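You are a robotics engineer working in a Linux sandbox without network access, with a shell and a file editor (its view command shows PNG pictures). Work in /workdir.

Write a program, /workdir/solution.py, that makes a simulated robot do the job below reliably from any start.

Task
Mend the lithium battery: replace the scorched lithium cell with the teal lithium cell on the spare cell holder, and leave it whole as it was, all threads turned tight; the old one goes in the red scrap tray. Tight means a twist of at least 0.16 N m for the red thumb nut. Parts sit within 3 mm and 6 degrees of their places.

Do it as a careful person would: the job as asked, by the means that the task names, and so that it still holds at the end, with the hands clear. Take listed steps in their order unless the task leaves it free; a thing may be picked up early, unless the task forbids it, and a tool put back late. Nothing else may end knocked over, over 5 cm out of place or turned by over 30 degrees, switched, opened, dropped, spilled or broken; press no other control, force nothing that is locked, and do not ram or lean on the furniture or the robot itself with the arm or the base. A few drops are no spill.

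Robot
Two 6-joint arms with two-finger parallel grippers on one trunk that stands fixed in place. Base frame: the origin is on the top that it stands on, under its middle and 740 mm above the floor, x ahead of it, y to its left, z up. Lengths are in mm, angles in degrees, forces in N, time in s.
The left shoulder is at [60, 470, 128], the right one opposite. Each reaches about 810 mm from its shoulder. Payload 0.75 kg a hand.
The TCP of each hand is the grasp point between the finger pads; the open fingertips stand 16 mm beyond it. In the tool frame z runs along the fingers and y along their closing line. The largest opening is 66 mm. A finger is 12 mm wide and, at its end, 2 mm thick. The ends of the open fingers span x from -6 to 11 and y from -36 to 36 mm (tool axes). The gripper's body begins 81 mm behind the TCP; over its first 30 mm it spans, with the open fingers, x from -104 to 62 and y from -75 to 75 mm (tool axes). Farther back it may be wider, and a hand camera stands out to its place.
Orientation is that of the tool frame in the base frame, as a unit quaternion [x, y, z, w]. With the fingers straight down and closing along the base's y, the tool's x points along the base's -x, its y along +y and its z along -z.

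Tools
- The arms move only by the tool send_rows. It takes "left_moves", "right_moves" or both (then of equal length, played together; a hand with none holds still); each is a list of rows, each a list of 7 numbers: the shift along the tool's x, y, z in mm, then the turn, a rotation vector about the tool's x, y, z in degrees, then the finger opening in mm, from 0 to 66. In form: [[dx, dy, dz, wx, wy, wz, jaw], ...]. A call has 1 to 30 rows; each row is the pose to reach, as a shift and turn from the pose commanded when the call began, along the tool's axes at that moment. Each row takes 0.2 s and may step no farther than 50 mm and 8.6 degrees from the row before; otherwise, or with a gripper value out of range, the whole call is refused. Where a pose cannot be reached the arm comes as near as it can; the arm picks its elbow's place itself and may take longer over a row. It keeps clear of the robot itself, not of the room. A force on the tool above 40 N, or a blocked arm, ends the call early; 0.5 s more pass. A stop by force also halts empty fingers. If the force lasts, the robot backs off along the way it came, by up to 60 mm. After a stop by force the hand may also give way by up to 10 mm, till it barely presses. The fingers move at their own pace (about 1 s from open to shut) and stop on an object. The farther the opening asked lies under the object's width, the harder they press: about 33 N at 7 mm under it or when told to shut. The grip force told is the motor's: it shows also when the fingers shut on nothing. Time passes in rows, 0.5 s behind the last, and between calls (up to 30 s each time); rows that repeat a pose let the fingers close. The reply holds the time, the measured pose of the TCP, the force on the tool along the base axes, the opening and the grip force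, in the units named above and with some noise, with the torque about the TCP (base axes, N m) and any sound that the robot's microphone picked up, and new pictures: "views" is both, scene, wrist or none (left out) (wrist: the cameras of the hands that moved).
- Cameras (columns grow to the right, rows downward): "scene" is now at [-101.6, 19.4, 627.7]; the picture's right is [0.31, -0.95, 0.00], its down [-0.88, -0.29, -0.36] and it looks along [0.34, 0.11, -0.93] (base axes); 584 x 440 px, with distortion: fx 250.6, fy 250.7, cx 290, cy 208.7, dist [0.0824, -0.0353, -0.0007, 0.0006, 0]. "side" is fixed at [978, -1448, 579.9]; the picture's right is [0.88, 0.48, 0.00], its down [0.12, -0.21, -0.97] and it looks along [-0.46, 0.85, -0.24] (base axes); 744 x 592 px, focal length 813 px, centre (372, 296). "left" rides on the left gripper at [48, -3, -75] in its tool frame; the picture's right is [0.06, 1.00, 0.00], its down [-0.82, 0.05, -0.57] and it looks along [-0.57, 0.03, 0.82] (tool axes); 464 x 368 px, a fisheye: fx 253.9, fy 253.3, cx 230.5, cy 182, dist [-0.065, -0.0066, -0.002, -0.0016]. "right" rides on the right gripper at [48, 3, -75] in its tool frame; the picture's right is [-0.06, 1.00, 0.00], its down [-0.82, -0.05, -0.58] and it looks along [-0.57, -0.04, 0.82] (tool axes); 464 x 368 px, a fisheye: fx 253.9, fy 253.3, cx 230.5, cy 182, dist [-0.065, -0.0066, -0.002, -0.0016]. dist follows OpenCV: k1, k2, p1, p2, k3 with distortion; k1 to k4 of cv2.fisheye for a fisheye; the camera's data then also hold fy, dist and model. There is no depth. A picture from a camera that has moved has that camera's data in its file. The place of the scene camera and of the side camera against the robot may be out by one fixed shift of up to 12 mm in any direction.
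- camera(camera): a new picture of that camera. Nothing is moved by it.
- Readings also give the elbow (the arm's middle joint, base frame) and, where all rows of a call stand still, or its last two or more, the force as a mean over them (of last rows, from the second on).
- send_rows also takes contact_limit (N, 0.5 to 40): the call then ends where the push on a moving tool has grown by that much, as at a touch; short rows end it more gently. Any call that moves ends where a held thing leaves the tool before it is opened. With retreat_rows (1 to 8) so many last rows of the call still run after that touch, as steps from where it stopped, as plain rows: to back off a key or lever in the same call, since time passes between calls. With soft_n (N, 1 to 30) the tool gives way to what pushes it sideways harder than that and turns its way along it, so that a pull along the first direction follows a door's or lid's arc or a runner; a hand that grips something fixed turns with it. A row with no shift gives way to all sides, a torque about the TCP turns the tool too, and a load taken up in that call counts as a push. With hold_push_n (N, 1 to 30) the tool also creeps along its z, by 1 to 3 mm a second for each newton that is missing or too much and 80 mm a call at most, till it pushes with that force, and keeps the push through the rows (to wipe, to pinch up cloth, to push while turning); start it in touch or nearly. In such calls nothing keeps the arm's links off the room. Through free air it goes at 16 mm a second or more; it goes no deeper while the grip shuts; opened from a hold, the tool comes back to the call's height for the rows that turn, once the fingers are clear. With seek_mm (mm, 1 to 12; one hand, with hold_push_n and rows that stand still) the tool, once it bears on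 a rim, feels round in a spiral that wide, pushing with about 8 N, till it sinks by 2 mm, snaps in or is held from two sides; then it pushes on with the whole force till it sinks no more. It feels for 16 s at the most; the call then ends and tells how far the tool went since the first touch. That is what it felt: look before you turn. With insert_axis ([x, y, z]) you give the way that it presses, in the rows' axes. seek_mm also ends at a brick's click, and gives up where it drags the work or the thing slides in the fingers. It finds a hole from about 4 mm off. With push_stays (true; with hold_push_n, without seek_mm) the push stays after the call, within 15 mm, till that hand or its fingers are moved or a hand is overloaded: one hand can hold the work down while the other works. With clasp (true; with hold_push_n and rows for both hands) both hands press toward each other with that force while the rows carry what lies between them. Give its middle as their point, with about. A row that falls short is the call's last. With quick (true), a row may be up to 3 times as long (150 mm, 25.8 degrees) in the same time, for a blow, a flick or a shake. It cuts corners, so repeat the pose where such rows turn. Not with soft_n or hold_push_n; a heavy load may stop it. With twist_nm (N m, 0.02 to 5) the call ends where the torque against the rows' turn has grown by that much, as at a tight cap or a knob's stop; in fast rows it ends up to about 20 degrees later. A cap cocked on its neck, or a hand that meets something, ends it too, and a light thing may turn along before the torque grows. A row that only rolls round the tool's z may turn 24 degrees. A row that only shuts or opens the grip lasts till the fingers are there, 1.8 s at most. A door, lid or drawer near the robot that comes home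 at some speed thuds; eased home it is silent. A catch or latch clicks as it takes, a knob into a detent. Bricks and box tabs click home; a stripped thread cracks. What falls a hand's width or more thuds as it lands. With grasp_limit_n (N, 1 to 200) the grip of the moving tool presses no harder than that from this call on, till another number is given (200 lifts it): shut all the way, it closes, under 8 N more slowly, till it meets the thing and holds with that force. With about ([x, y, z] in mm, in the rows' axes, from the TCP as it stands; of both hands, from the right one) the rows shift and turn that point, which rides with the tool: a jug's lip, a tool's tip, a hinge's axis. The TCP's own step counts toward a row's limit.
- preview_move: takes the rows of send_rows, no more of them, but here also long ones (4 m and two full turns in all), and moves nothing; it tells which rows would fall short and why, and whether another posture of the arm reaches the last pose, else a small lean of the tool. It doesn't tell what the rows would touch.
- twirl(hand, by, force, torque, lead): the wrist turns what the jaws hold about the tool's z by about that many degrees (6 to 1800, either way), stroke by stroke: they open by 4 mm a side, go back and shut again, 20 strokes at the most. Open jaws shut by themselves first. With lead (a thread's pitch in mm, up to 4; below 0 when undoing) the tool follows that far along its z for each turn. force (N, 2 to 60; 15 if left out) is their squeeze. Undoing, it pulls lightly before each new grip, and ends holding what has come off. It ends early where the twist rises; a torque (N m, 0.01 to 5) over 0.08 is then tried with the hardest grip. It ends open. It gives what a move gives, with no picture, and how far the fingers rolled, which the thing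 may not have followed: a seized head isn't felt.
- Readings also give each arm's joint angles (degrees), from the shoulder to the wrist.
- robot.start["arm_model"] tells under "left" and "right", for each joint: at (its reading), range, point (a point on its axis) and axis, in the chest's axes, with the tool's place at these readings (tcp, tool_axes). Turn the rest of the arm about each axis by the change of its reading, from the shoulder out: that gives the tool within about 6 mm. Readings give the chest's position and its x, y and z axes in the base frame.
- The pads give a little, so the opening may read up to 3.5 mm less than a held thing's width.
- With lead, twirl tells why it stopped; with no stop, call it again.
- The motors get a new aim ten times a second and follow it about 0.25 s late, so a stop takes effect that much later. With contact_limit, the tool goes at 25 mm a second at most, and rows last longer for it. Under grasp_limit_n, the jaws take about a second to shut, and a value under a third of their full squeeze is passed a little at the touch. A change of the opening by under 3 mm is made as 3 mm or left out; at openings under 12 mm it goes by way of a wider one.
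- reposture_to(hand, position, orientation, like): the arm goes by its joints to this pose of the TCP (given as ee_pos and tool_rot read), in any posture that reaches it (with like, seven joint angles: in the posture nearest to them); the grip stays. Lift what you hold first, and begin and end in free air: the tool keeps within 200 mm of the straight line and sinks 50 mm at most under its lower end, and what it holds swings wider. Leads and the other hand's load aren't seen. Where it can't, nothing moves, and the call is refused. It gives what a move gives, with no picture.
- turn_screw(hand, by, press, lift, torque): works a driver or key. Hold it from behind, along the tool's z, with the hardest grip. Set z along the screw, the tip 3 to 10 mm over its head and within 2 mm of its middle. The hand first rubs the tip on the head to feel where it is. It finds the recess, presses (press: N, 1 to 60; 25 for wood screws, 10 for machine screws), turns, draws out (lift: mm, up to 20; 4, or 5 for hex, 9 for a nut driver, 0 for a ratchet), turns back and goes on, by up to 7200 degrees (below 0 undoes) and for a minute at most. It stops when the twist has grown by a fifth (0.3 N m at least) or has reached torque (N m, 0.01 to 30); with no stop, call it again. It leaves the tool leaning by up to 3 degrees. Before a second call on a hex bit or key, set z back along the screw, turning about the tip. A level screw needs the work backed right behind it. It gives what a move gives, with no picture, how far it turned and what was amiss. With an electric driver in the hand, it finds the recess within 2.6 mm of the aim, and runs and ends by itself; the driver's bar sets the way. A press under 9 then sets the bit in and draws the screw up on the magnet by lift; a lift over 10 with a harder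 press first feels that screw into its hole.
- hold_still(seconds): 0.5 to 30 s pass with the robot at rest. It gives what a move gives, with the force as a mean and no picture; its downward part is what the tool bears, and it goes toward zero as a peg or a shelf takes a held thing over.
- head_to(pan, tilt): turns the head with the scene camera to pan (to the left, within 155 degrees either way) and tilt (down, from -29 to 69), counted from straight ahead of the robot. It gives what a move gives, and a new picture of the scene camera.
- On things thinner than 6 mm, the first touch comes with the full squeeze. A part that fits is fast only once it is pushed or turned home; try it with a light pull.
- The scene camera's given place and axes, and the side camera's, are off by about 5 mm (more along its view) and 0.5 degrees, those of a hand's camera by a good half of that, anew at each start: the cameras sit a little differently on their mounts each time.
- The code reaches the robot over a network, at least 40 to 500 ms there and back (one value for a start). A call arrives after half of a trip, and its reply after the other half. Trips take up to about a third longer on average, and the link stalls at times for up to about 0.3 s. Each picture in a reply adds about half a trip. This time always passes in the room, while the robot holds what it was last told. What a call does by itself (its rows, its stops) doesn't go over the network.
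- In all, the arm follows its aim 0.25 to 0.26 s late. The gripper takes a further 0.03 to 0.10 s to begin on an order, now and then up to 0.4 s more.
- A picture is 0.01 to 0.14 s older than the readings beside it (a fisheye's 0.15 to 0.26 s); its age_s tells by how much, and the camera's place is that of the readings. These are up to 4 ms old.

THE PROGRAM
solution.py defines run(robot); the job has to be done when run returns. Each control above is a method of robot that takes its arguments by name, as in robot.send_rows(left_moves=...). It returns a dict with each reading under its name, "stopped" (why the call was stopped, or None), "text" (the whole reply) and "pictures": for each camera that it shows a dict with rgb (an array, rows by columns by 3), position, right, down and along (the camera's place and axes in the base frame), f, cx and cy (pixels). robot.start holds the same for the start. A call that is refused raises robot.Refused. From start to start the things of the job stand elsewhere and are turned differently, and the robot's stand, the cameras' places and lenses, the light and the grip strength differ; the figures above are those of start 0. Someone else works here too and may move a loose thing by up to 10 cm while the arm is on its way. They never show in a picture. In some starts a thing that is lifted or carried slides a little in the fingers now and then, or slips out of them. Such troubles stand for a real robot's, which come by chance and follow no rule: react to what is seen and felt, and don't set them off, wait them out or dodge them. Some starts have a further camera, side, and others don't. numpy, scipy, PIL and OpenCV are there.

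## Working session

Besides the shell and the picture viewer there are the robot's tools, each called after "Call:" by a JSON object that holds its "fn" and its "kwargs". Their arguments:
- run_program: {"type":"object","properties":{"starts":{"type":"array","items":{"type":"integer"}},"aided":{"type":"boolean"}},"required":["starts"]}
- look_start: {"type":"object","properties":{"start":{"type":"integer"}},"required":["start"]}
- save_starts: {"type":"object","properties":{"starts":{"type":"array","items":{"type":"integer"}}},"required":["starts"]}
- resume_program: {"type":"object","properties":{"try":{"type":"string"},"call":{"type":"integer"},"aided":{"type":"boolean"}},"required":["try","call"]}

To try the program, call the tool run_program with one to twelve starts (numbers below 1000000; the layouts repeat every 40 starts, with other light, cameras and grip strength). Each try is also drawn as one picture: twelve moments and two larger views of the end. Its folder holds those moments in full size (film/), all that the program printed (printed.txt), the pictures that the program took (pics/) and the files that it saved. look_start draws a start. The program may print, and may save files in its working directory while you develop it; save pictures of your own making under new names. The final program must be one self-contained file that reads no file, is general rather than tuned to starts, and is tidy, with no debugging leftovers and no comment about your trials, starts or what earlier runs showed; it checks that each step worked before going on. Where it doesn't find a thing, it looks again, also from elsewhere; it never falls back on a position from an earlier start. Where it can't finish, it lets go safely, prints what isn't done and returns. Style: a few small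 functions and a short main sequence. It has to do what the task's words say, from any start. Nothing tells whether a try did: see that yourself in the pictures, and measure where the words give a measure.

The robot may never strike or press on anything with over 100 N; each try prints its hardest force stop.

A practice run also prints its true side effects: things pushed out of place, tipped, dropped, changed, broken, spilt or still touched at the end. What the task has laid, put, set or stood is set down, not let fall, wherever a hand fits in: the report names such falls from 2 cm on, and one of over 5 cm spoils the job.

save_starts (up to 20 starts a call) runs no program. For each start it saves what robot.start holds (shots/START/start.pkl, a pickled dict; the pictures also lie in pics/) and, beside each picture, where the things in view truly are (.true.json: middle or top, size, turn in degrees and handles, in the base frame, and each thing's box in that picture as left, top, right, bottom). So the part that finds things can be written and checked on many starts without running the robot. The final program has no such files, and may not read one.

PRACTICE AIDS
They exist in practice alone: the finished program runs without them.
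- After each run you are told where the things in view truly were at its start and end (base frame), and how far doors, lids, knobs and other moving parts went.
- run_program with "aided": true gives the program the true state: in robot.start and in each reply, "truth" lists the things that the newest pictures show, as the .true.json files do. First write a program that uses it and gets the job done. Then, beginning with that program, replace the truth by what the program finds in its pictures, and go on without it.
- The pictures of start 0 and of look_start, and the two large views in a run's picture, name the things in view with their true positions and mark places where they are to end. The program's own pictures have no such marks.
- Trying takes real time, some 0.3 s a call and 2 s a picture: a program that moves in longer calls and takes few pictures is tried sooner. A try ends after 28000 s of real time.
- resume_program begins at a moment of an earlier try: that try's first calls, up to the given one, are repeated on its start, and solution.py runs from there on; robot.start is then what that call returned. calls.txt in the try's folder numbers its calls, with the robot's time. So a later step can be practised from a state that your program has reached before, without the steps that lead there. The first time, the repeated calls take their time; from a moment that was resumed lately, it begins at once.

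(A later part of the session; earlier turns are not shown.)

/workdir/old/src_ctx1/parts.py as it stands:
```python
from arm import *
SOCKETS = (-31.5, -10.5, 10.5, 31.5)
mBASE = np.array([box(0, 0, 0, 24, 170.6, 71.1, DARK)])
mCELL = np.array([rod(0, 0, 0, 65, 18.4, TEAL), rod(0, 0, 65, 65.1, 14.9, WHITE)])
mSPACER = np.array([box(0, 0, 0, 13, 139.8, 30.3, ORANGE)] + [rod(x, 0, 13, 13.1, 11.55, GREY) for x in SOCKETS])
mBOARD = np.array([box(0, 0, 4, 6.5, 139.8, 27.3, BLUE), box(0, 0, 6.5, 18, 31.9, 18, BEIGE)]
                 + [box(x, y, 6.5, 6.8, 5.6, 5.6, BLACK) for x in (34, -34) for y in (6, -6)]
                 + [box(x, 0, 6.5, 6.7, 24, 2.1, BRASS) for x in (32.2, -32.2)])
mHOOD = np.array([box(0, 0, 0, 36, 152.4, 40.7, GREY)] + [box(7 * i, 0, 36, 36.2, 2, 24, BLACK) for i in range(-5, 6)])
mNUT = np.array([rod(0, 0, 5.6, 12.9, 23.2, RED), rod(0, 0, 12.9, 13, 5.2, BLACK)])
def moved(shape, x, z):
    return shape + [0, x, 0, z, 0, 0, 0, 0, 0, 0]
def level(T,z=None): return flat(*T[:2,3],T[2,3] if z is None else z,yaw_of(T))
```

```bash
cd /workdir && ls && wc -l src/*.py && cat src/geo.py src/vis.py
```

```text
__pycache__
calfing2.py
dims.py
lg.py
mk.py
mkres.py
mont.py
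old
pics
runs
sc.py
shots
show.py
showtruth.py
solution.py
src
start0
t1.py
t10.py
t11.py
t2.py
t3.py
t4.py
t5.py
t6.py
t7.py
t8.py
t9.py
v
   245 src/arm.py
    39 src/base0.py
    28 src/bundle.py
    45 src/cam.py
    28 src/exp2.py
    33 src/exp3.py
    12 src/exp4.py
    16 src/exp5.py
    26 src/exp6.py
    18 src/exp7.py
    21 src/exp8.py
    20 src/fit0.py
    80 src/fit1.py
    70 src/geo.py
   377 src/job.py
    25 src/kin0.py
    14 src/parts.py
    62 src/rec.py
     2 src/saved.py
    90 src/scene.py
   208 src/vis.py
  1459 total
import cv2
import numpy as np
from scipy.optimize import least_squares
from scipy.spatial.transform import Rotation


# ---------------------------------------------------------------- poses (4 x 4, mm and degrees)

def pose(place=(0, 0, 0), turn=(0, 0, 0)):
    T = np.eye(4)
    T[:3, :3] = cv2.Rodrigues(np.radians(np.array(turn, float)))[0]
    T[:3, 3] = place
    return T


def flat(x=0, y=0, z=0, yaw=0):
    return pose((x, y, z), (0, 0, yaw))


def frame(place, axes):
    T = pose(place)
    T[:3, :3] = axes
    return T


def to_pose(v):
    return pose(v[:3], v[3:])


def to_vector(T):
    return np.r_[T[:3, 3], Rotation.from_matrix(T[:3, :3]).as_rotvec(degrees=True)]


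def inv(T):
    return frame(-T[:3, :3].T @ T[:3, 3], T[:3, :3].T)


def apply(T, points):
    return np.asarray(points, float) @ T[:3, :3].T + T[:3, 3]


def gap(goal, T):
    """Shift and turn, along the base's axes, that take T to the goal."""
    return to_vector(frame(goal[:3, 3] - T[:3, 3], goal[:3, :3] @ T[:3, :3].T))


def yaw_of(T):
    return np.degrees(np.arctan2(T[1, 0], T[0, 0]))


def raised(T, height):
    return pose((0, 0, height)) @ T


def norm(v):
    return np.linalg.norm(v, axis=-1)


def unit(v):
    return v / (norm(v)[..., None] + 1e-9)


def grid(*ranges):
    return np.stack(np.meshgrid(*ranges, indexing='ij'), -1).reshape(-1, len(ranges))


def span(half, step):
    return np.arange(-round(half / step), round(half / step) + 1) * step


from geo import *
# ---------------------------------------------------------------- pictures and shapes

BENCH, GREY, DARK, BLACK = (135, 170, 125), (118, 116, 107), (58, 57, 52), (35, 30, 30)
RED, TEAL, BROWN, WHITE = (205, 60, 48), (45, 140, 122), (65, 45, 35), (225, 220, 210)
ORANGE, BLUE, BRASS, BEIGE = (230, 120, 35), (35, 65, 150), (200, 160, 70), (215, 205, 175)


def box(x, y, z0, z1, length, width, colour):
    return [0, x, y, (z0 + z1) / 2, length / 2, width / 2, (z1 - z0) / 2, *colour]


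def rod(x, y, z0, z1, width, colour):
    return [1, *box(x, y, z0, z1, width, width, colour)[1:]]


def shifted(shape, place):
    return shape + np.r_[0, place, np.zeros(6)]


def corners(shape):
    return (shape[:, None, 1:4] + shape[:, None, 4:7] * grid([-1, 1], [-1, 1], [-1, 1])).reshape(-1, 3)


def cast(shape, T, rays):
    """Distance and colour at which rays from the origin meet a shape placed at T."""
    eye, half = inv(T)[:3, 3] - shape[:, 1:4], shape[:, 4:7]
    d = (rays @ T[:3, :3])[:, None] + 1e-9
    near, far = (-eye - half * np.sign(d)) / d, (-eye + half * np.sign(d)) / d
    a, b = (d[..., :2] ** 2).sum(-1), (d[..., :2] * eye[:, :2]).sum(-1)
    square = b * b - a * ((eye[:, :2] ** 2).sum(-1) - half[:, 0] ** 2)
    root, is_rod = np.sqrt(abs(square)) * np.sign(square), shape[:, 0] > 0
    enter = np.where(is_rod, (-b - root) / a, near[..., :2].max(-1))
    leave = np.where(is_rod, (-b + root) / a, far[..., :2].min(-1))
    depth = np.maximum(enter, near[..., 2])
    depth[(depth > np.minimum(leave, far[..., 2])) | (depth < 0)] = 1e4
    hit = np.arange(len(rays)), depth.argmin(1)
    return depth[hit], shape[hit[1], 7:] * np.where(enter[hit] > near[..., 2][hit], .7, 1)[:, None]


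def paint(bodies, rays):
    depth, colour = np.full(len(rays), 9e3), np.tile(np.array(BENCH, float), (len(rays), 1))
    for shape, T in bodies:
        d, c = cast(shape, T, rays)
        colour[d < depth] = c[d < depth]
        depth = np.minimum(depth, d)
    return depth, colour


def outline(shape, eye):
    """Points on a shape's edges as seen from the eye, and the edges' directions."""
    rows = []
    for solid in shape:
        middle, half = solid[1:4], solid[4:7]
        levels = np.array([[0, 0, 1], [0, 0, -1]])[:2 if half[2] > .3 else 1]
        if solid[0]:
            angles = np.linspace(0, 2 * np.pi, max(12, int(4 * half[0])), endpoint=False)
            ring = np.c_[np.cos(angles), np.sin(angles), 0 * angles]
            rows += [np.c_[middle + (ring + z) * half, np.cross([0, 0, 1], ring)] for z in levels]
            x, y, _ = eye - middle
            angles = np.arctan2(y, x) + np.arccos(min(1, half[0] / np.hypot(x, y))) * np.array([1, -1])
            uprights, lines = np.c_[np.cos(angles), np.sin(angles), 0 * angles], []
        else:
            uprights = np.array([[1, 1, 0], [1, -1, 0], [-1, -1, 0], [-1, 1, 0]])
            lines = [(uprights[i] + z, uprights[i - 1] + z) for z in levels for i in range(4)]
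        for a, b in lines + [(c - levels[0], c + levels[0]) for c in uprights]:
            count = int(norm((b - a) * half) / 2.5)
            along = (np.arange(count)[:, None] + .5) / max(count, 1)
            rows.append(np.c_[middle + (a + along * (b - a)) * half, np.tile(unit(b - a), (count, 1))])
    return np.hsplit(np.vstack(rows), 2)


class View:
    """A picture with its lens; T is the camera's pose and mask the pixels that show the room."""

    def __init__(self, picture, T=None):
        self.rgb = picture['rgb']
        self.image = cv2.GaussianBlur(self.rgb.astype(np.float32), (0, 0), .7)
        self.fisheye, self.dist = picture.get('model') == 'fisheye', np.array(picture.get('dist', np.zeros(5)), float)
        self.K = np.array([[picture['f'], 0, picture['cx']], [0, picture.get('fy', picture['f']), picture['cy']], [0, 0, 1]])
        given = frame(picture['position'], np.c_[picture['right'], picture['down'], picture['along']])
        self.T = given if T is None else T
        self.mask = np.zeros(self.rgb.shape[:2], np.uint8)
        cv2.circle(self.mask, (int(picture['cx']), int(picture['cy'])), 245 if self.fisheye else 999, 1, -1)
        self.mask[:3] = self.mask[-3:] = self.mask[:, :3] = self.mask[:, -3:] = 0

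    def pixels(self, points):
        """Where points in the camera's frame appear."""
        k, r = self.dist, norm(points[..., :2]) + 1e-9
        if self.fisheye:
            t = np.arctan2(r, points[..., 2])
            bent = t * np.polyval([*k[::-1], 1], t * t)
        else:
            t = np.minimum(r / np.maximum(points[..., 2], 1e-3), 1.7)
            bent = t * np.polyval([k[4], k[1], k[0], 1], t * t)
        return points[..., :2] * (bent / r)[..., None] * np.diag(self.K)[:2] + self.K[:2, 2]

    def rays(self, pixels):
        undistort = cv2.fisheye.undistortPoints if self.fisheye else cv2.undistortPoints
        xy = undistort(np.array(pixels, float).reshape(-1, 1, 2), self.K, self.dist)[:, 0]
        return unit(np.c_[xy, np.ones(len(xy))])

    def on_level(self, pixels, height):
        rays = self.rays(pixels) @ self.T[:3, :3].T
        return self.T[:3, 3] + rays * (height - self.T[2, 3]) / np.minimum(rays[:, 2:], -1e-3)

    def sample(self, pixels, image=None):
        spots = pixels.reshape(len(pixels), -1, 2).astype(np.float32)
        values = cv2.remap(self.image if image is None else image, spots, None, cv2.INTER_CUBIC, borderMode=cv2.BORDER_REPLICATE)
        return values.reshape(*pixels.shape[:-1], -1)

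    def shows(self, pixels):
        column, row = np.clip(np.round(pixels).astype(int), 0, np.array(self.mask.shape[::-1]) - 1).T
        return self.mask[row, column] > 0

    def across(self, T, points, directions):
        """Pixels of edge points and the edges' normals in the picture."""
        pixels = self.pixels(apply(T, points))
        along = unit(self.pixels(apply(T, points + .1 * directions)) - pixels)
        return pixels, along[:, ::-1] * [-1, 1]

    def edges(self, shape, T, others=()):
        """The visible edge points of a shape at T (camera frame), with the change of colour due across each."""
        points, directions = outline(shape, inv(T)[:3, 3])
        pixels, normals = self.across(T, points, directions)
        seen, bodies = apply(T, points), [(shape, T), *others]
        keep = self.shows(pixels) & (seen[:, 2] > 10)
        keep[keep] = paint(bodies, unit(seen[keep]))[0] > norm(seen[keep]) - .5
        change = np.zeros_like(points)
        if keep.any():
            sides = [paint(bodies, self.rays((pixels + side * normals)[keep]))[1] for side in (1, -1)]
            change[keep] = sides[0] - sides[1]
        change -= .5 * change.mean(1, keepdims=True)
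        keep = norm(change) > 15
        return points[keep], directions[keep], unit(change[keep])

    def snap(self, pixels, normals, change, reach):
        """The nearby pixels at which the colour changes as it should, and how clearly (0 to 1)."""
        steps = np.arange(-reach - 1, reach + 1.1, .5)
        profile = (self.sample(pixels[:, None] + normals[:, None] * steps[:, None]) * change[:, None]).sum(-1)
        slope = profile[:, 2:] - profile[:, :-2]
        a, b, c, steps = slope[:, :-2], slope[:, 1:-1], slope[:, 2:], steps[2:-2]
        peaks = b * (b >= a) * (b >= c)
        best = np.arange(len(b)), (peaks * np.exp(-.5 * (steps / reach) ** 2)).argmax(1)
        shift = steps[best[1]] + .25 * np.clip((a - c)[best] / np.minimum((a - 2 * b + c)[best], -1e-6), -2, 2)
        return pixels + shift[:, None] * normals, np.clip((peaks[best] - 3) / 10, 0, 1)

    def search(self, edges, poses, blur):
        """The pose among many whose edges match the picture best."""
        points, directions, change = (a[::len(a) // 150 + 1] for a in edges)
        step = self.across(poses[len(poses) // 2], points, directions)[1] * blur * 1.6
        image, scores = cv2.GaussianBlur(self.image, (0, 0), blur), []
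        for some in np.array_split(poses, len(poses) // 2000 + 1):
            pixels = self.pixels(points @ some[:, :3, :3].transpose(0, 2, 1) + some[:, None, :3, 3])
            match = ((self.sample(pixels + step, image) - self.sample(pixels - step, image)) * change).sum(-1)
            scores.append(np.tanh(np.maximum(match, -10) / 40).mean(1))
        return poses[np.concatenate(scores).argmax()]

    def refine(self, edges_at, prior, slack, T, reaches):
        """Pulls the pose T onto the edges in the picture; gives it, the share of edges met and their weight."""
        v, hold = to_vector(inv(prior) @ T), 1 / np.square(slack)
        for reach in reaches:
            points, directions, change = edges_at(prior @ to_pose(v))
            if len(points) < 12:
                return T, 0, np.diag(hold)
            pixels, normals = self.across(prior @ to_pose(v), points, directions)
            found, clear = self.snap(pixels, normals, change, reach)

            def miss(v):
                return ((self.pixels(apply(prior @ to_pose(v), points)) - found) * normals).sum(1)

            for _ in range(4):
                r = miss(v)
                J = np.stack([miss(v + .01 * e) - r for e in np.eye(6)], 1) / .01
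                weighted = J.T * clear / (4 + (8 * r / reach) ** 2)
                v = v - np.linalg.solve(weighted @ J + np.diag(hold), weighted @ r + hold * v)
        self.last = points, prior @ to_pose(v), clear * (abs(miss(v)) < 1)  #DEV
        return prior @ to_pose(v), np.mean(clear * (abs(miss(v)) < 1)), weighted @ J

    def fit(self, shape, guess, pivot, reach, turn, slack, others=()):
        """Match and pose of a shape that lies within reach and turn of the guess, along the pivot's axes."""
        to_camera, inside = inv(self.T), inv(pivot) @ guess
        others = [(s, to_camera @ T) for s, T in others]

        def edges_at(T):
            points, directions, change = self.edges(shape, T @ inside, others)
            return apply(inside, points), directions @ inside[:3, :3].T, change

        T = prior = to_camera @ pivot
        for blur in (3, 1.2):
            edges, step = edges_at(T), 1.6 * blur * norm(prior[:3, 3]) / self.K[0, 0]
            if len(edges[0]) < 12:
                return 0, guess
            swing = min(turn, np.degrees(step / abs(edges[0][:, :2]).max())) or 1
            moves = grid(span(reach, step), span(reach, step), [0], span(turn, swing))
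            T = self.search(edges, T @ np.array([flat(*move) for move in moves]), blur)
            reach, turn = min(reach, 1.5 * step), min(turn, 1.5 * swing)
        T, match, self.weight = self.refine(edges_at, prior, slack, T, (5, 3, 2, 1.5))
        return match, self.T @ T @ inside

    def settle(self, shape, guess, reach, turn, others=()):
        """Match and pose of a shape that rests level, about as high as guessed."""
        points = apply(guess, corners(shape))
        pivot = flat(*points.mean(0)[:2], points[:, 2].max(), yaw_of(guess))
        match, T = self.fit(shape, guess, pivot, reach, turn, [9 + reach, 9 + reach, 2, .7, .7, .1 + turn], others)
        move = inv(pivot) @ T @ inv(guess) @ pivot
        return match, pivot @ flat(*move[:3, 3], yaw_of(move)) @ inv(pivot) @ guess
```

```bash
cd /workdir && cat src/parts.py src/scene.py
```

```text
from vis import *
SOCKETS = (-31.5, -10.5, 10.5, 31.5)
BASE = np.array([box(0, 0, 0, 24, 170.6, 71.1, DARK)])
CELL = np.array([rod(0, 0, 0, 65, 18.4, TEAL), rod(0, 0, 65, 65.1, 14.9, WHITE)])
SCORCHED = np.array([rod(0, 0, 0, 65, 18.4, BROWN), CELL[1]])
SPACER = np.array([box(0, 0, 0, 13, 139.8, 30.3, ORANGE)] + [rod(x, 0, 13, 13.1, 11.55, GREY) for x in SOCKETS])
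BOARD = np.array([box(0, 0, 4, 6.5, 139.8, 27.3, BLUE), box(0, 0, 6.5, 18, 31.9, 18, BEIGE)]
                 + [box(x, y, 6.5, 6.8, 5.6, 5.6, BLACK) for x in (34, -34) for y in (6, -6)]
                 + [box(x, 0, 6.5, 6.7, 24, 2.1, BRASS) for x in (32.2, -32.2)])
HOOD = np.array([box(0, 0, 0, 36, 152.4, 40.7, GREY)] + [box(7 * i, 0, 36, 36.2, 2, 24, BLACK) for i in range(-5, 6)])
NUT = np.array([rod(0, 0, 5.6, 12.9, 23.2, RED), rod(0, 0, 12.9, 13, 5.2, BLACK)])
TRAY = np.array([box(0, 0, 0, 28, 130, 100, RED)])


from parts import *
# ---------------------------------------------------------------- the bench from above

MESH, MAST = 4, 45
MAP = grid(np.arange(-260, 561, MESH), np.arange(-560, 561, MESH)).reshape(206, -1, 2)


def tint(rgb):
    r, g, b = np.moveaxis(np.log(np.maximum(rgb, 0) + 8.), -1, 0)
    return np.stack([r - g, b - g, (r + g + b) / 20], -1)


def likeness(view, colour):
    """How like the colour each pixel is (0 to 1), with the bench as the reference for white."""
    green = -tint(view.image)[..., :2].max(-1)
    low, high = np.percentile(green[view.mask > 0], [75, 95])
    balanced = view.image * BENCH / np.median(view.image[(green > low) & (green < high)], 0)
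    scale = norm(tint(colour) - tint(GREY if colour == BENCH else BENCH))
    return np.float32(view.mask * np.clip(1.7 - 2 * norm(tint(balanced) - tint(colour)) / scale, 0, 1))


def from_above(view, image, height):
    points = apply(inv(view.T), np.dstack([MAP, np.full(MAP.shape[:2], height)]))
    return np.clip(view.sample(view.pixels(points), image)[..., 0], 0, 1) * (points[..., 2] > 0)


def marks(shape, rest, ring):
    """Groups of points, each with the colour that shows there when the shape rests on the bench."""
    groups = {}
    for index, solid in enumerate(shape):
        points = solid[1:4] + solid[4:7] * grid(*(np.linspace(-1, 1, int(h / 12) + 2) * (1 - 5 / max(h, 7)) for h in solid[4:7]))
        above = shape[index + 1:]
        hidden = (abs(points[:, None, :2] - above[:, 1:3]) < above[:, 4:6] + 3).all(-1) & (above[:, 6] > 1)
        if solid[6] > 1:
            groups.setdefault(tuple(solid[7:]), []).extend(apply(rest, points[~hidden.any(1)]))
    half = abs(apply(rest, corners(shape))).max(0)[:2] + ring
    around = np.array([(x, y) for x, y in grid(span(1, .5), span(1, .5)) if max(abs(x), abs(y)) == 1]) * half
    return [(colour, np.array(points)) for colour, points in groups.items() if points] + [(BENCH, np.c_[around, 0 * around[:, 0]])]


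def find(view, shape, rest, ring, allowed=1):
    """Score (0 to 1) and likeliest pose of a shape that rests on the bench, by its colours."""
    groups, layers = marks(shape, rest, ring), {}
    for colour, points in groups:
        like = likeness(view, colour)
        layers.update({(colour, z): from_above(view, like, z) for z in set(points[:, 2].round())})
    best = 0, rest
    for yaw in range(0, 180, 10):
        score = allowed
        for colour, points in groups:
            cells = np.round(apply(flat(yaw=yaw), points)[:, :2] / MESH).astype(int)
            share = np.mean([np.roll(layers[colour, z], -cell, (0, 1)) for cell, z in zip(cells, points[:, 2].round())], 0)
            score = score * share ** (1 / len(groups))
        score = cv2.GaussianBlur(score, (0, 0), .8)
        if score.max() > best[0]:
            best = score.max(), flat(*MAP.reshape(-1, 2)[score.argmax()], 0, yaw) @ rest
    return best


def distance(mask):
    """How far each cell of the map lies inside the mask; below 0 outside it."""
    inside, outside = (cv2.distanceTransform(np.uint8(m), cv2.DIST_L2, 5) for m in (mask, ~mask))
    return MESH * (inside - outside)


def covered(points):
    """The cells of the map under the hull of the points."""
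    cells = np.int32((points[:, :2] - MAP[0, 0]) / MESH + .5)[:, ::-1].copy()
    return cv2.fillConvexPoly(np.zeros(MAP.shape[:2], np.uint8), cv2.convexHull(cells), 1)


class Bench:
    """The free room over the bench; whatever is not known is taken to rise steeply from its outline."""

    def __init__(self, view, bodies):
        bare = np.uint8(cv2.medianBlur(from_above(view, likeness(view, BENCH), 0), 3) > .8)
        known, eye = np.zeros(bare.shape), view.T[:3, 3]
        for points in [apply(T, corners(solid[None])) for shape, T in bodies for solid in shape]:
            bare |= cv2.dilate(covered(eye + (points - eye) * eye[2] / (eye[2] - points[:, 2:])), np.ones((5, 5)))
            known = np.maximum(known, covered(points) * points[:, 2].max())
        height = np.maximum(known, 2 * distance(cv2.morphologyEx(bare, cv2.MORPH_OPEN, np.ones((7, 7))) == 0))
        height[norm(MAP) < MAST] = 999
        self.space = np.stack([distance(height <= z) for z in range(0, 300, 5)], -1)

    def room(self, points):
        """How far the nearest of the points is, sideways, from anything that reaches its height."""
        cells = np.clip((points - [*MAP[0, 0], 5]) / [MESH, MESH, 5] + .5, 0, np.array(self.space.shape) - 1)
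        return self.space[tuple(np.moveaxis(cells.astype(int), -1, 0))].min(-1)
```

```bash
cd /workdir && cat src/arm.py
```

```text
from scene import *
# ---------------------------------------------------------------- the arms

JOINTS, CLEARANCE = [0, 1, 3, 4, 5, 6], 130
MOUNT = {'left': pose((47.6, -2.8, -75.3), (-28.07, -26.44, 83.62)),
         'right': pose((47.5, 2.75, -75.3), (-26.86, -28.52, 90.2))}
FRICTION = np.array([.12, .9, .35, .1, .12, .12])
FINGER_EDGES = np.array([[[-12.8, 0, -50.6], [-2.07, 0, 13.2]], [[-.15, 0, 16.15], [6.5, 0, 16.15]],
                         [[8.32, 3.6, 14.6], [14.46, 9.81, -10]]])
FINGER_RIM = np.array([[-18, 0, -70], [-2.5, -1, 17], [9, -1, 18], [9, 4, 18], [15, 11, -7], [18, 32, -25], [22, 60, -50]])
DOWN = pose(turn=(0, 180, 0))


class Trouble(Exception):
    """A step that did not work."""


class Arm:
    """An arm whose joint errors are learnt from its camera and whose friction is learnt from its readings."""

    def __init__(self, robot, side):
        self.robot, self.side, self.jaw, self.held = robot, side, 66, None
        model, chest = robot.start['arm_model'][side], np.array(robot.start['chest position'])
        self.zero, self.limits, points, axes = (np.array(model[key])[JOINTS] for key in ('at', 'range', 'point', 'axis'))
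        self.tool = frame(model['tcp'] + chest, Rotation.from_matrix(np.transpose(model['tool_axes'])).as_matrix())
        self.signs = np.sign([axes[0, 2], 1, 1, 1, 1, axes[5] @ self.tool[:3, 2]])
        self.points, self.axes, self.zero = points + chest, unit(axes) * self.signs[:, None], self.zero * self.signs
        self.limits = np.sort(self.limits * self.signs[:, None])
        self.errors, self.mount = np.zeros(8), MOUNT[side]
        self.shoulder = self.points[0, :2]
        self.home = flat(230, .8 * self.shoulder[1], 330, -20 * np.sign(self.shoulder[1])) @ DOWN
        self.sag, self.doubt = np.zeros(6), 4
        self.read(robot.start)
        self.command = self.nominal(self.q)

    def chain(self, q):
        """The tool's pose at these true joint angles and its rates of change with them."""
        T, axes, points = np.eye(4), [], []
        for axis, point, angle in zip(self.axes, self.points, q - self.zero):
            axes.append(T[:3, :3] @ axis)
            points.append(apply(T, point))
            turn = pose(turn=axis * angle)
            T = T @ frame(point - apply(turn, point), turn[:3, :3])
        T = T @ self.tool
        return T, np.c_[np.radians(np.cross(axes, T[:3, 3] - points)), axes].T

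    def nominal(self, q):
        return self.chain(q)[0]

    def bend(self, q, errors):
        """How far the joints truly are from their readings: offsets, and give under the arm's weight."""
        lever = self.chain(q)[1][2, 1:3] - [-7, -5]
        return errors[:6] + np.r_[0, errors[6:] * lever, 0, 0, 0]

    def actual(self, q, errors=None):
        return self.nominal(q + self.bend(q, self.errors if errors is None else errors))

    def solve(self, goal, q, bent=True):
        for _ in range(25):
            T, rates = self.chain(q + bent * self.bend(q, self.errors))
            miss = gap(goal, T)
            if abs(miss).max() < .01:
                return q
            step = np.linalg.solve(rates.T @ rates + 1e-4 * np.eye(6), rates.T @ miss)
            q = q + step * min(1, 25 / abs(step).max())
        return None

    def joints_for(self, goal, margin=8):
        """Joint angles, elbow up and clear of their limits, for a pose of the tool; None if out of reach."""
        x, y, _ = goal[:3, 3] - self.points[0]
        q = np.array([np.degrees(np.arctan2(y, x)), 0, 90, 0, 90, 0])
        q[5] = to_vector(inv(self.nominal(q)) @ goal)[5]
        q = self.solve(goal, q)
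        if q is not None:
            q[5] = (q[5] + 180) % 360 - 180
            if (q > self.limits[:, 0] + margin).all() and (q < self.limits[:, 1] - margin).all():
                return q
        return None

    def excess(self, place):
        """How far a place lies beyond the reach of the upright hand."""
        return norm(place[..., :2] - self.shoulder) - np.sqrt(600 ** 2 - (place[..., 2] + 72) ** 2)

    def within_reach(self, goal):
        return pose((*unit(self.shoulder - goal[:2, 3]) * max(self.excess(goal[:3, 3]), 0), 0)) @ goal

    def read(self, reply):
        side = self.side
        told = frame(reply[side + '_ee_pos'], Rotation.from_quat(reply[side + '_tool_rot']).as_matrix())
        angles = np.array(reply[side + '_joint angles'])[JOINTS] * self.signs
        T, rates = self.chain(angles)
        trust = np.array([1, 1, 1, .5, .5, .5])
        self.q = angles + np.linalg.lstsq(np.r_[rates * trust[:, None], np.eye(6) * .5], np.r_[gap(told, T) * trust, np.zeros(6)], rcond=None)[0]
        self.T, self.width, self.reply = self.actual(self.q), reply[side + '_width'], reply
        return reply

    def send(self, aims, **options):
        """Sends joint aims as rows, in as many steps and calls as they need."""
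        poses = [self.command]
        for aim in aims:
            last = poses[-1]
            v = to_vector(inv(last) @ self.nominal(aim))
            count = int(max(norm(v[:3]) / 45, norm(v[3:]) / 8.3)) + 1
            poses += [last @ to_pose(v * (i + 1) / count) for i in range(count)]
        for first in range(1, len(poses), 20):
            if not self.rows([to_vector(inv(self.command) @ T) for T in poses[first:first + 20]], **options):
                return False
        return True

    def resume(self):
        """Takes up from wherever a control has left the arm."""
        self.command, self.doubt = self.nominal(self.q), 2

    def path(self, goal, q1, stride):
        """Joint angles along the straight line to the goal, bent round the mast and the shoulder."""
        count = int(max(norm(goal[:3, 3] - self.T[:3, 3]) / stride, abs(q1 - self.q).max() / 7.5)) + 1
        places, angles = np.linspace(self.T[:3, 3], goal[:3, 3], count + 1), np.linspace(self.q, q1, count + 1)
        for middle, radius in ((0, 170), (self.shoulder, 220)):
            away = places[:, :2] - middle
            places[:, :2] += unit(away) * np.maximum(min(radius, *norm(away[[0, -1]])) - norm(away), 0)[:, None]
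        way = [self.solve(frame(place, self.actual(q)[:3, :3]), q) for place, q in zip(places[1:-1], angles[1:-1])]
        return [q for q in way if q is not None] + [q1]

    def step(self, goal, stride=12, **options):
        """One straight move: each joint is led by its friction and then left at rest."""
        q1 = self.joints_for(goal, 1)
        if q1 is None:
            raise Trouble('the %s arm cannot reach %s' % (self.side, goal[:3, 3].round()))
        if abs(q1 - self.q)[1] < .3:
            q1 = self.spare_shoulder(q1)
        way = np.array([self.q] + self.path(goal, q1, stride))
        lead = np.clip(np.diff(way, axis=0) * (len(way) - 1) / .15, -1, 1) * FRICTION
        led = way[1:] + lead
        if not self.send(np.array([way[0] + lead[0], *led, led[-1], q1]) + self.sag, **options):
            return False
        REC.notes.append(('step', len(REC.log) - 1, self.side, way[0], q1, self.q, self.sag.copy(), gap(goal, self.T)))  #DEV
        self.sag = self.sag + self.doubt / (self.doubt + 1) * np.clip(q1 - self.q, -1.5, 1.5)
        self.doubt = self.doubt / (self.doubt + 1) + .1 + norm(q1 - way[0]) / 30
        return True

    def spare_shoulder(self, q):
        """Angles for the same place that leave the shoulder, the stickiest joint, where it is."""
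        rates = self.chain(q)[1] * np.array([[1], [1], [1], [.3], [.3], [.3]])
        back = self.q[1] - q[1]
        return q + np.insert(np.linalg.lstsq(np.delete(rates, 1, 1), -rates[:, 1] * back, rcond=None)[0], 1, back)

    def rows(self, rows, **options):
        """Sends rows of shift and turn with the present opening; tells whether they ran to their end."""
        self.read(self.robot.send_rows(**{self.side + '_moves': [[*map(float, row), float(self.jaw)] for row in rows]}, **options))
        if self.reply['stopped'] or 'out of reach' in self.reply['text']:
            print('   STOP', self.reply['stopped'], [l for l in self.reply['text'].split('\n') if 'out of reach' in l])  #DEV
            self.resume()
            if 'left the tool' in str(self.reply['stopped']):
                raise Trouble('something slipped out of the %s hand' % self.side)
            return False
        self.command = self.command @ to_pose(np.array(rows[-1], float))
        return True

    def roll(self, angle, jaw, pace=23.5, **options):
        """Sets the fingers, then turns the wrist alone; above 0 is clockwise from above."""
        first, self.jaw = [0] * (jaw != self.jaw), jaw
        turns = np.linspace(0, angle, int(abs(angle) / pace) + 2)[1:]
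        return self.rows([[0, 0, 0, 0, 0, turn] for turn in [*first, *turns, angle]], **options)

    def leeway(self, sense):
        """How far the wrist can turn on in that sense."""
        told = self.reply.get(self.side + " joints allow a turn about the tool's z of", (360, 360))
        return max(0, min(160 - sense * self.q[5], abs(told[int(sense < 0)]) - 5))

    def torques(self):
        """The motors' torques beyond the arm's weight, in N m."""
        T, rates = self.chain(self.q)
        force, moment = (np.array(self.reply[self.side + key]) for key in ('_wrist_force', '_moment'))
        at_wrist = rates[:3] + np.radians(np.cross(rates[3:].T, -200 * T[:3, 2])).T
        return -np.degrees(at_wrist.T @ force) / 1000 - rates[3:].T @ moment

    def move(self, goal, within=4, stride=30):
        """Goes to the goal and corrects until the tool is that near."""
        for _ in range(6):
            self.step(goal, stride)
            if norm(gap(goal, self.T) * [1, 1, .6, .7, .7, 1]) < within:
                return True
        return False

    def travel(self, goal):
        """Goes over everything on the bench, and ends upright above the goal."""
        def over(T):
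            height = max(T[2, 3], CLEARANCE + (self.held.grip if self.held else 20))
            return self.within_reach(flat(*T[:2, 3], height, np.degrees(np.arctan2(-T[0, 1], T[1, 1]))) @ DOWN)

        if over(self.T)[2, 3] > self.T[2, 3] + 15:
            self.step(over(self.T), 30)
        self.move(over(goal), 12, 40)

    def grip(self, jaw, **options):
        self.jaw = jaw
        self.rows(np.zeros((1, 6)), **options)

    def view(self):
        """A picture of the hand's camera, with the fingers masked."""
        if self.side not in self.reply['pictures'] or self.reply is self.robot.start:
            self.grip(self.jaw, views='wrist')
        view = View(self.reply['pictures'][self.side], self.T @ self.mount)
        rim = np.linspace(FINGER_RIM[:-1], FINGER_RIM[1:], 6, axis=1).reshape(-1, 3) + [0, self.width / 2, 0]
        for side in (1, -1):
            pixels = view.pixels(apply(inv(self.mount), rim * [1, side, 1]))
            corners = [[230 + side * 400, pixels[-1, 1]], [230 + side * 400, 500], [pixels[0, 0], 500]]
            cv2.fillPoly(view.mask, [np.r_[pixels, corners].astype(np.int32)], 0)
        REC.notes.append(('view', len(REC.log) - 1, self.side, REC.tag, view.T, self.T, self.mount, view.mask))  #DEV
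        return view

    def find_mount(self):
        """Places the camera on the hand by the outline of the open fingers."""
        view = self.view()
        points = np.linspace(FINGER_EDGES[:, 0], FINGER_EDGES[:, 1], 24, axis=1).reshape(-1, 3) + [0, 33, 0]
        directions = np.repeat(unit(FINGER_EDGES[:, 1] - FINGER_EDGES[:, 0]), 24, 0)
        edges = np.r_[points, points * [1, -1, 1]], np.r_[directions, directions * [-1, 1, -1]], np.full((144, 3), -.577)
        prior = inv(MOUNT[self.side])
        T = view.search(edges, prior @ np.array([pose(v) for v in grid(span(8, 1), span(6, 1), span(9, 3))]), 1.5)
        camera = MOUNT[self.side][:3, 3]
        edges = (edges[0] - camera, *edges[1:])
        T, match, _ = view.refine(lambda T: edges, prior @ pose(camera), [6, 6, 8, .6, .6, .6], T @ pose(camera), (4, 3, 2, 1.5))
        print('mount', self.side, gap(pose(camera) @ inv(T), MOUNT[self.side]), '%.2f' % match)  #DEV
        if match < .4:
            raise Trouble('the %s camera does not show its fingers clearly' % self.side)
        self.mount = self.first_mount = pose(camera) @ inv(T)

    def calibrate(self, sights, guess, doubt):
        """Finds the joint errors from sights (joint angles, pose in the camera, weight) of a thing near the guess."""
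        floor = np.diag([.3, .3, .4, .15, .15, .1]) ** 2
        roots = [np.linalg.cholesky(np.linalg.inv(np.linalg.inv(w + 1e-3 * np.eye(6)) + floor)).T for _, _, w in sights]
        spread = [1, 1.5, 1.5, 2, 3, 2, .1, .1, .3, .3, .3, .7, .7, .7, doubt, doubt, doubt]

        def miss(x):
            thing, mount = guess @ flat(x[14], x[15], 0, x[16]), to_pose(x[8:14]) @ self.first_mount
            misses = [root @ to_vector(inv(self.actual(q, x[:8]) @ mount @ T) @ thing) for (q, T, _), root in zip(sights, roots)]
            return np.concatenate(misses + [x / spread])

        x = least_squares(miss, np.r_[self.errors, np.zeros(9)], loss='soft_l1', f_scale=2, max_nfev=30).x
        self.errors, self.mount = x[:8], to_pose(x[8:14]) @ self.first_mount
        self.T = self.actual(self.q)
        self.cal = x, np.sqrt(np.mean(miss(x) ** 2))  #DEV
        return guess @ flat(x[14], x[15], 0, x[16])
```

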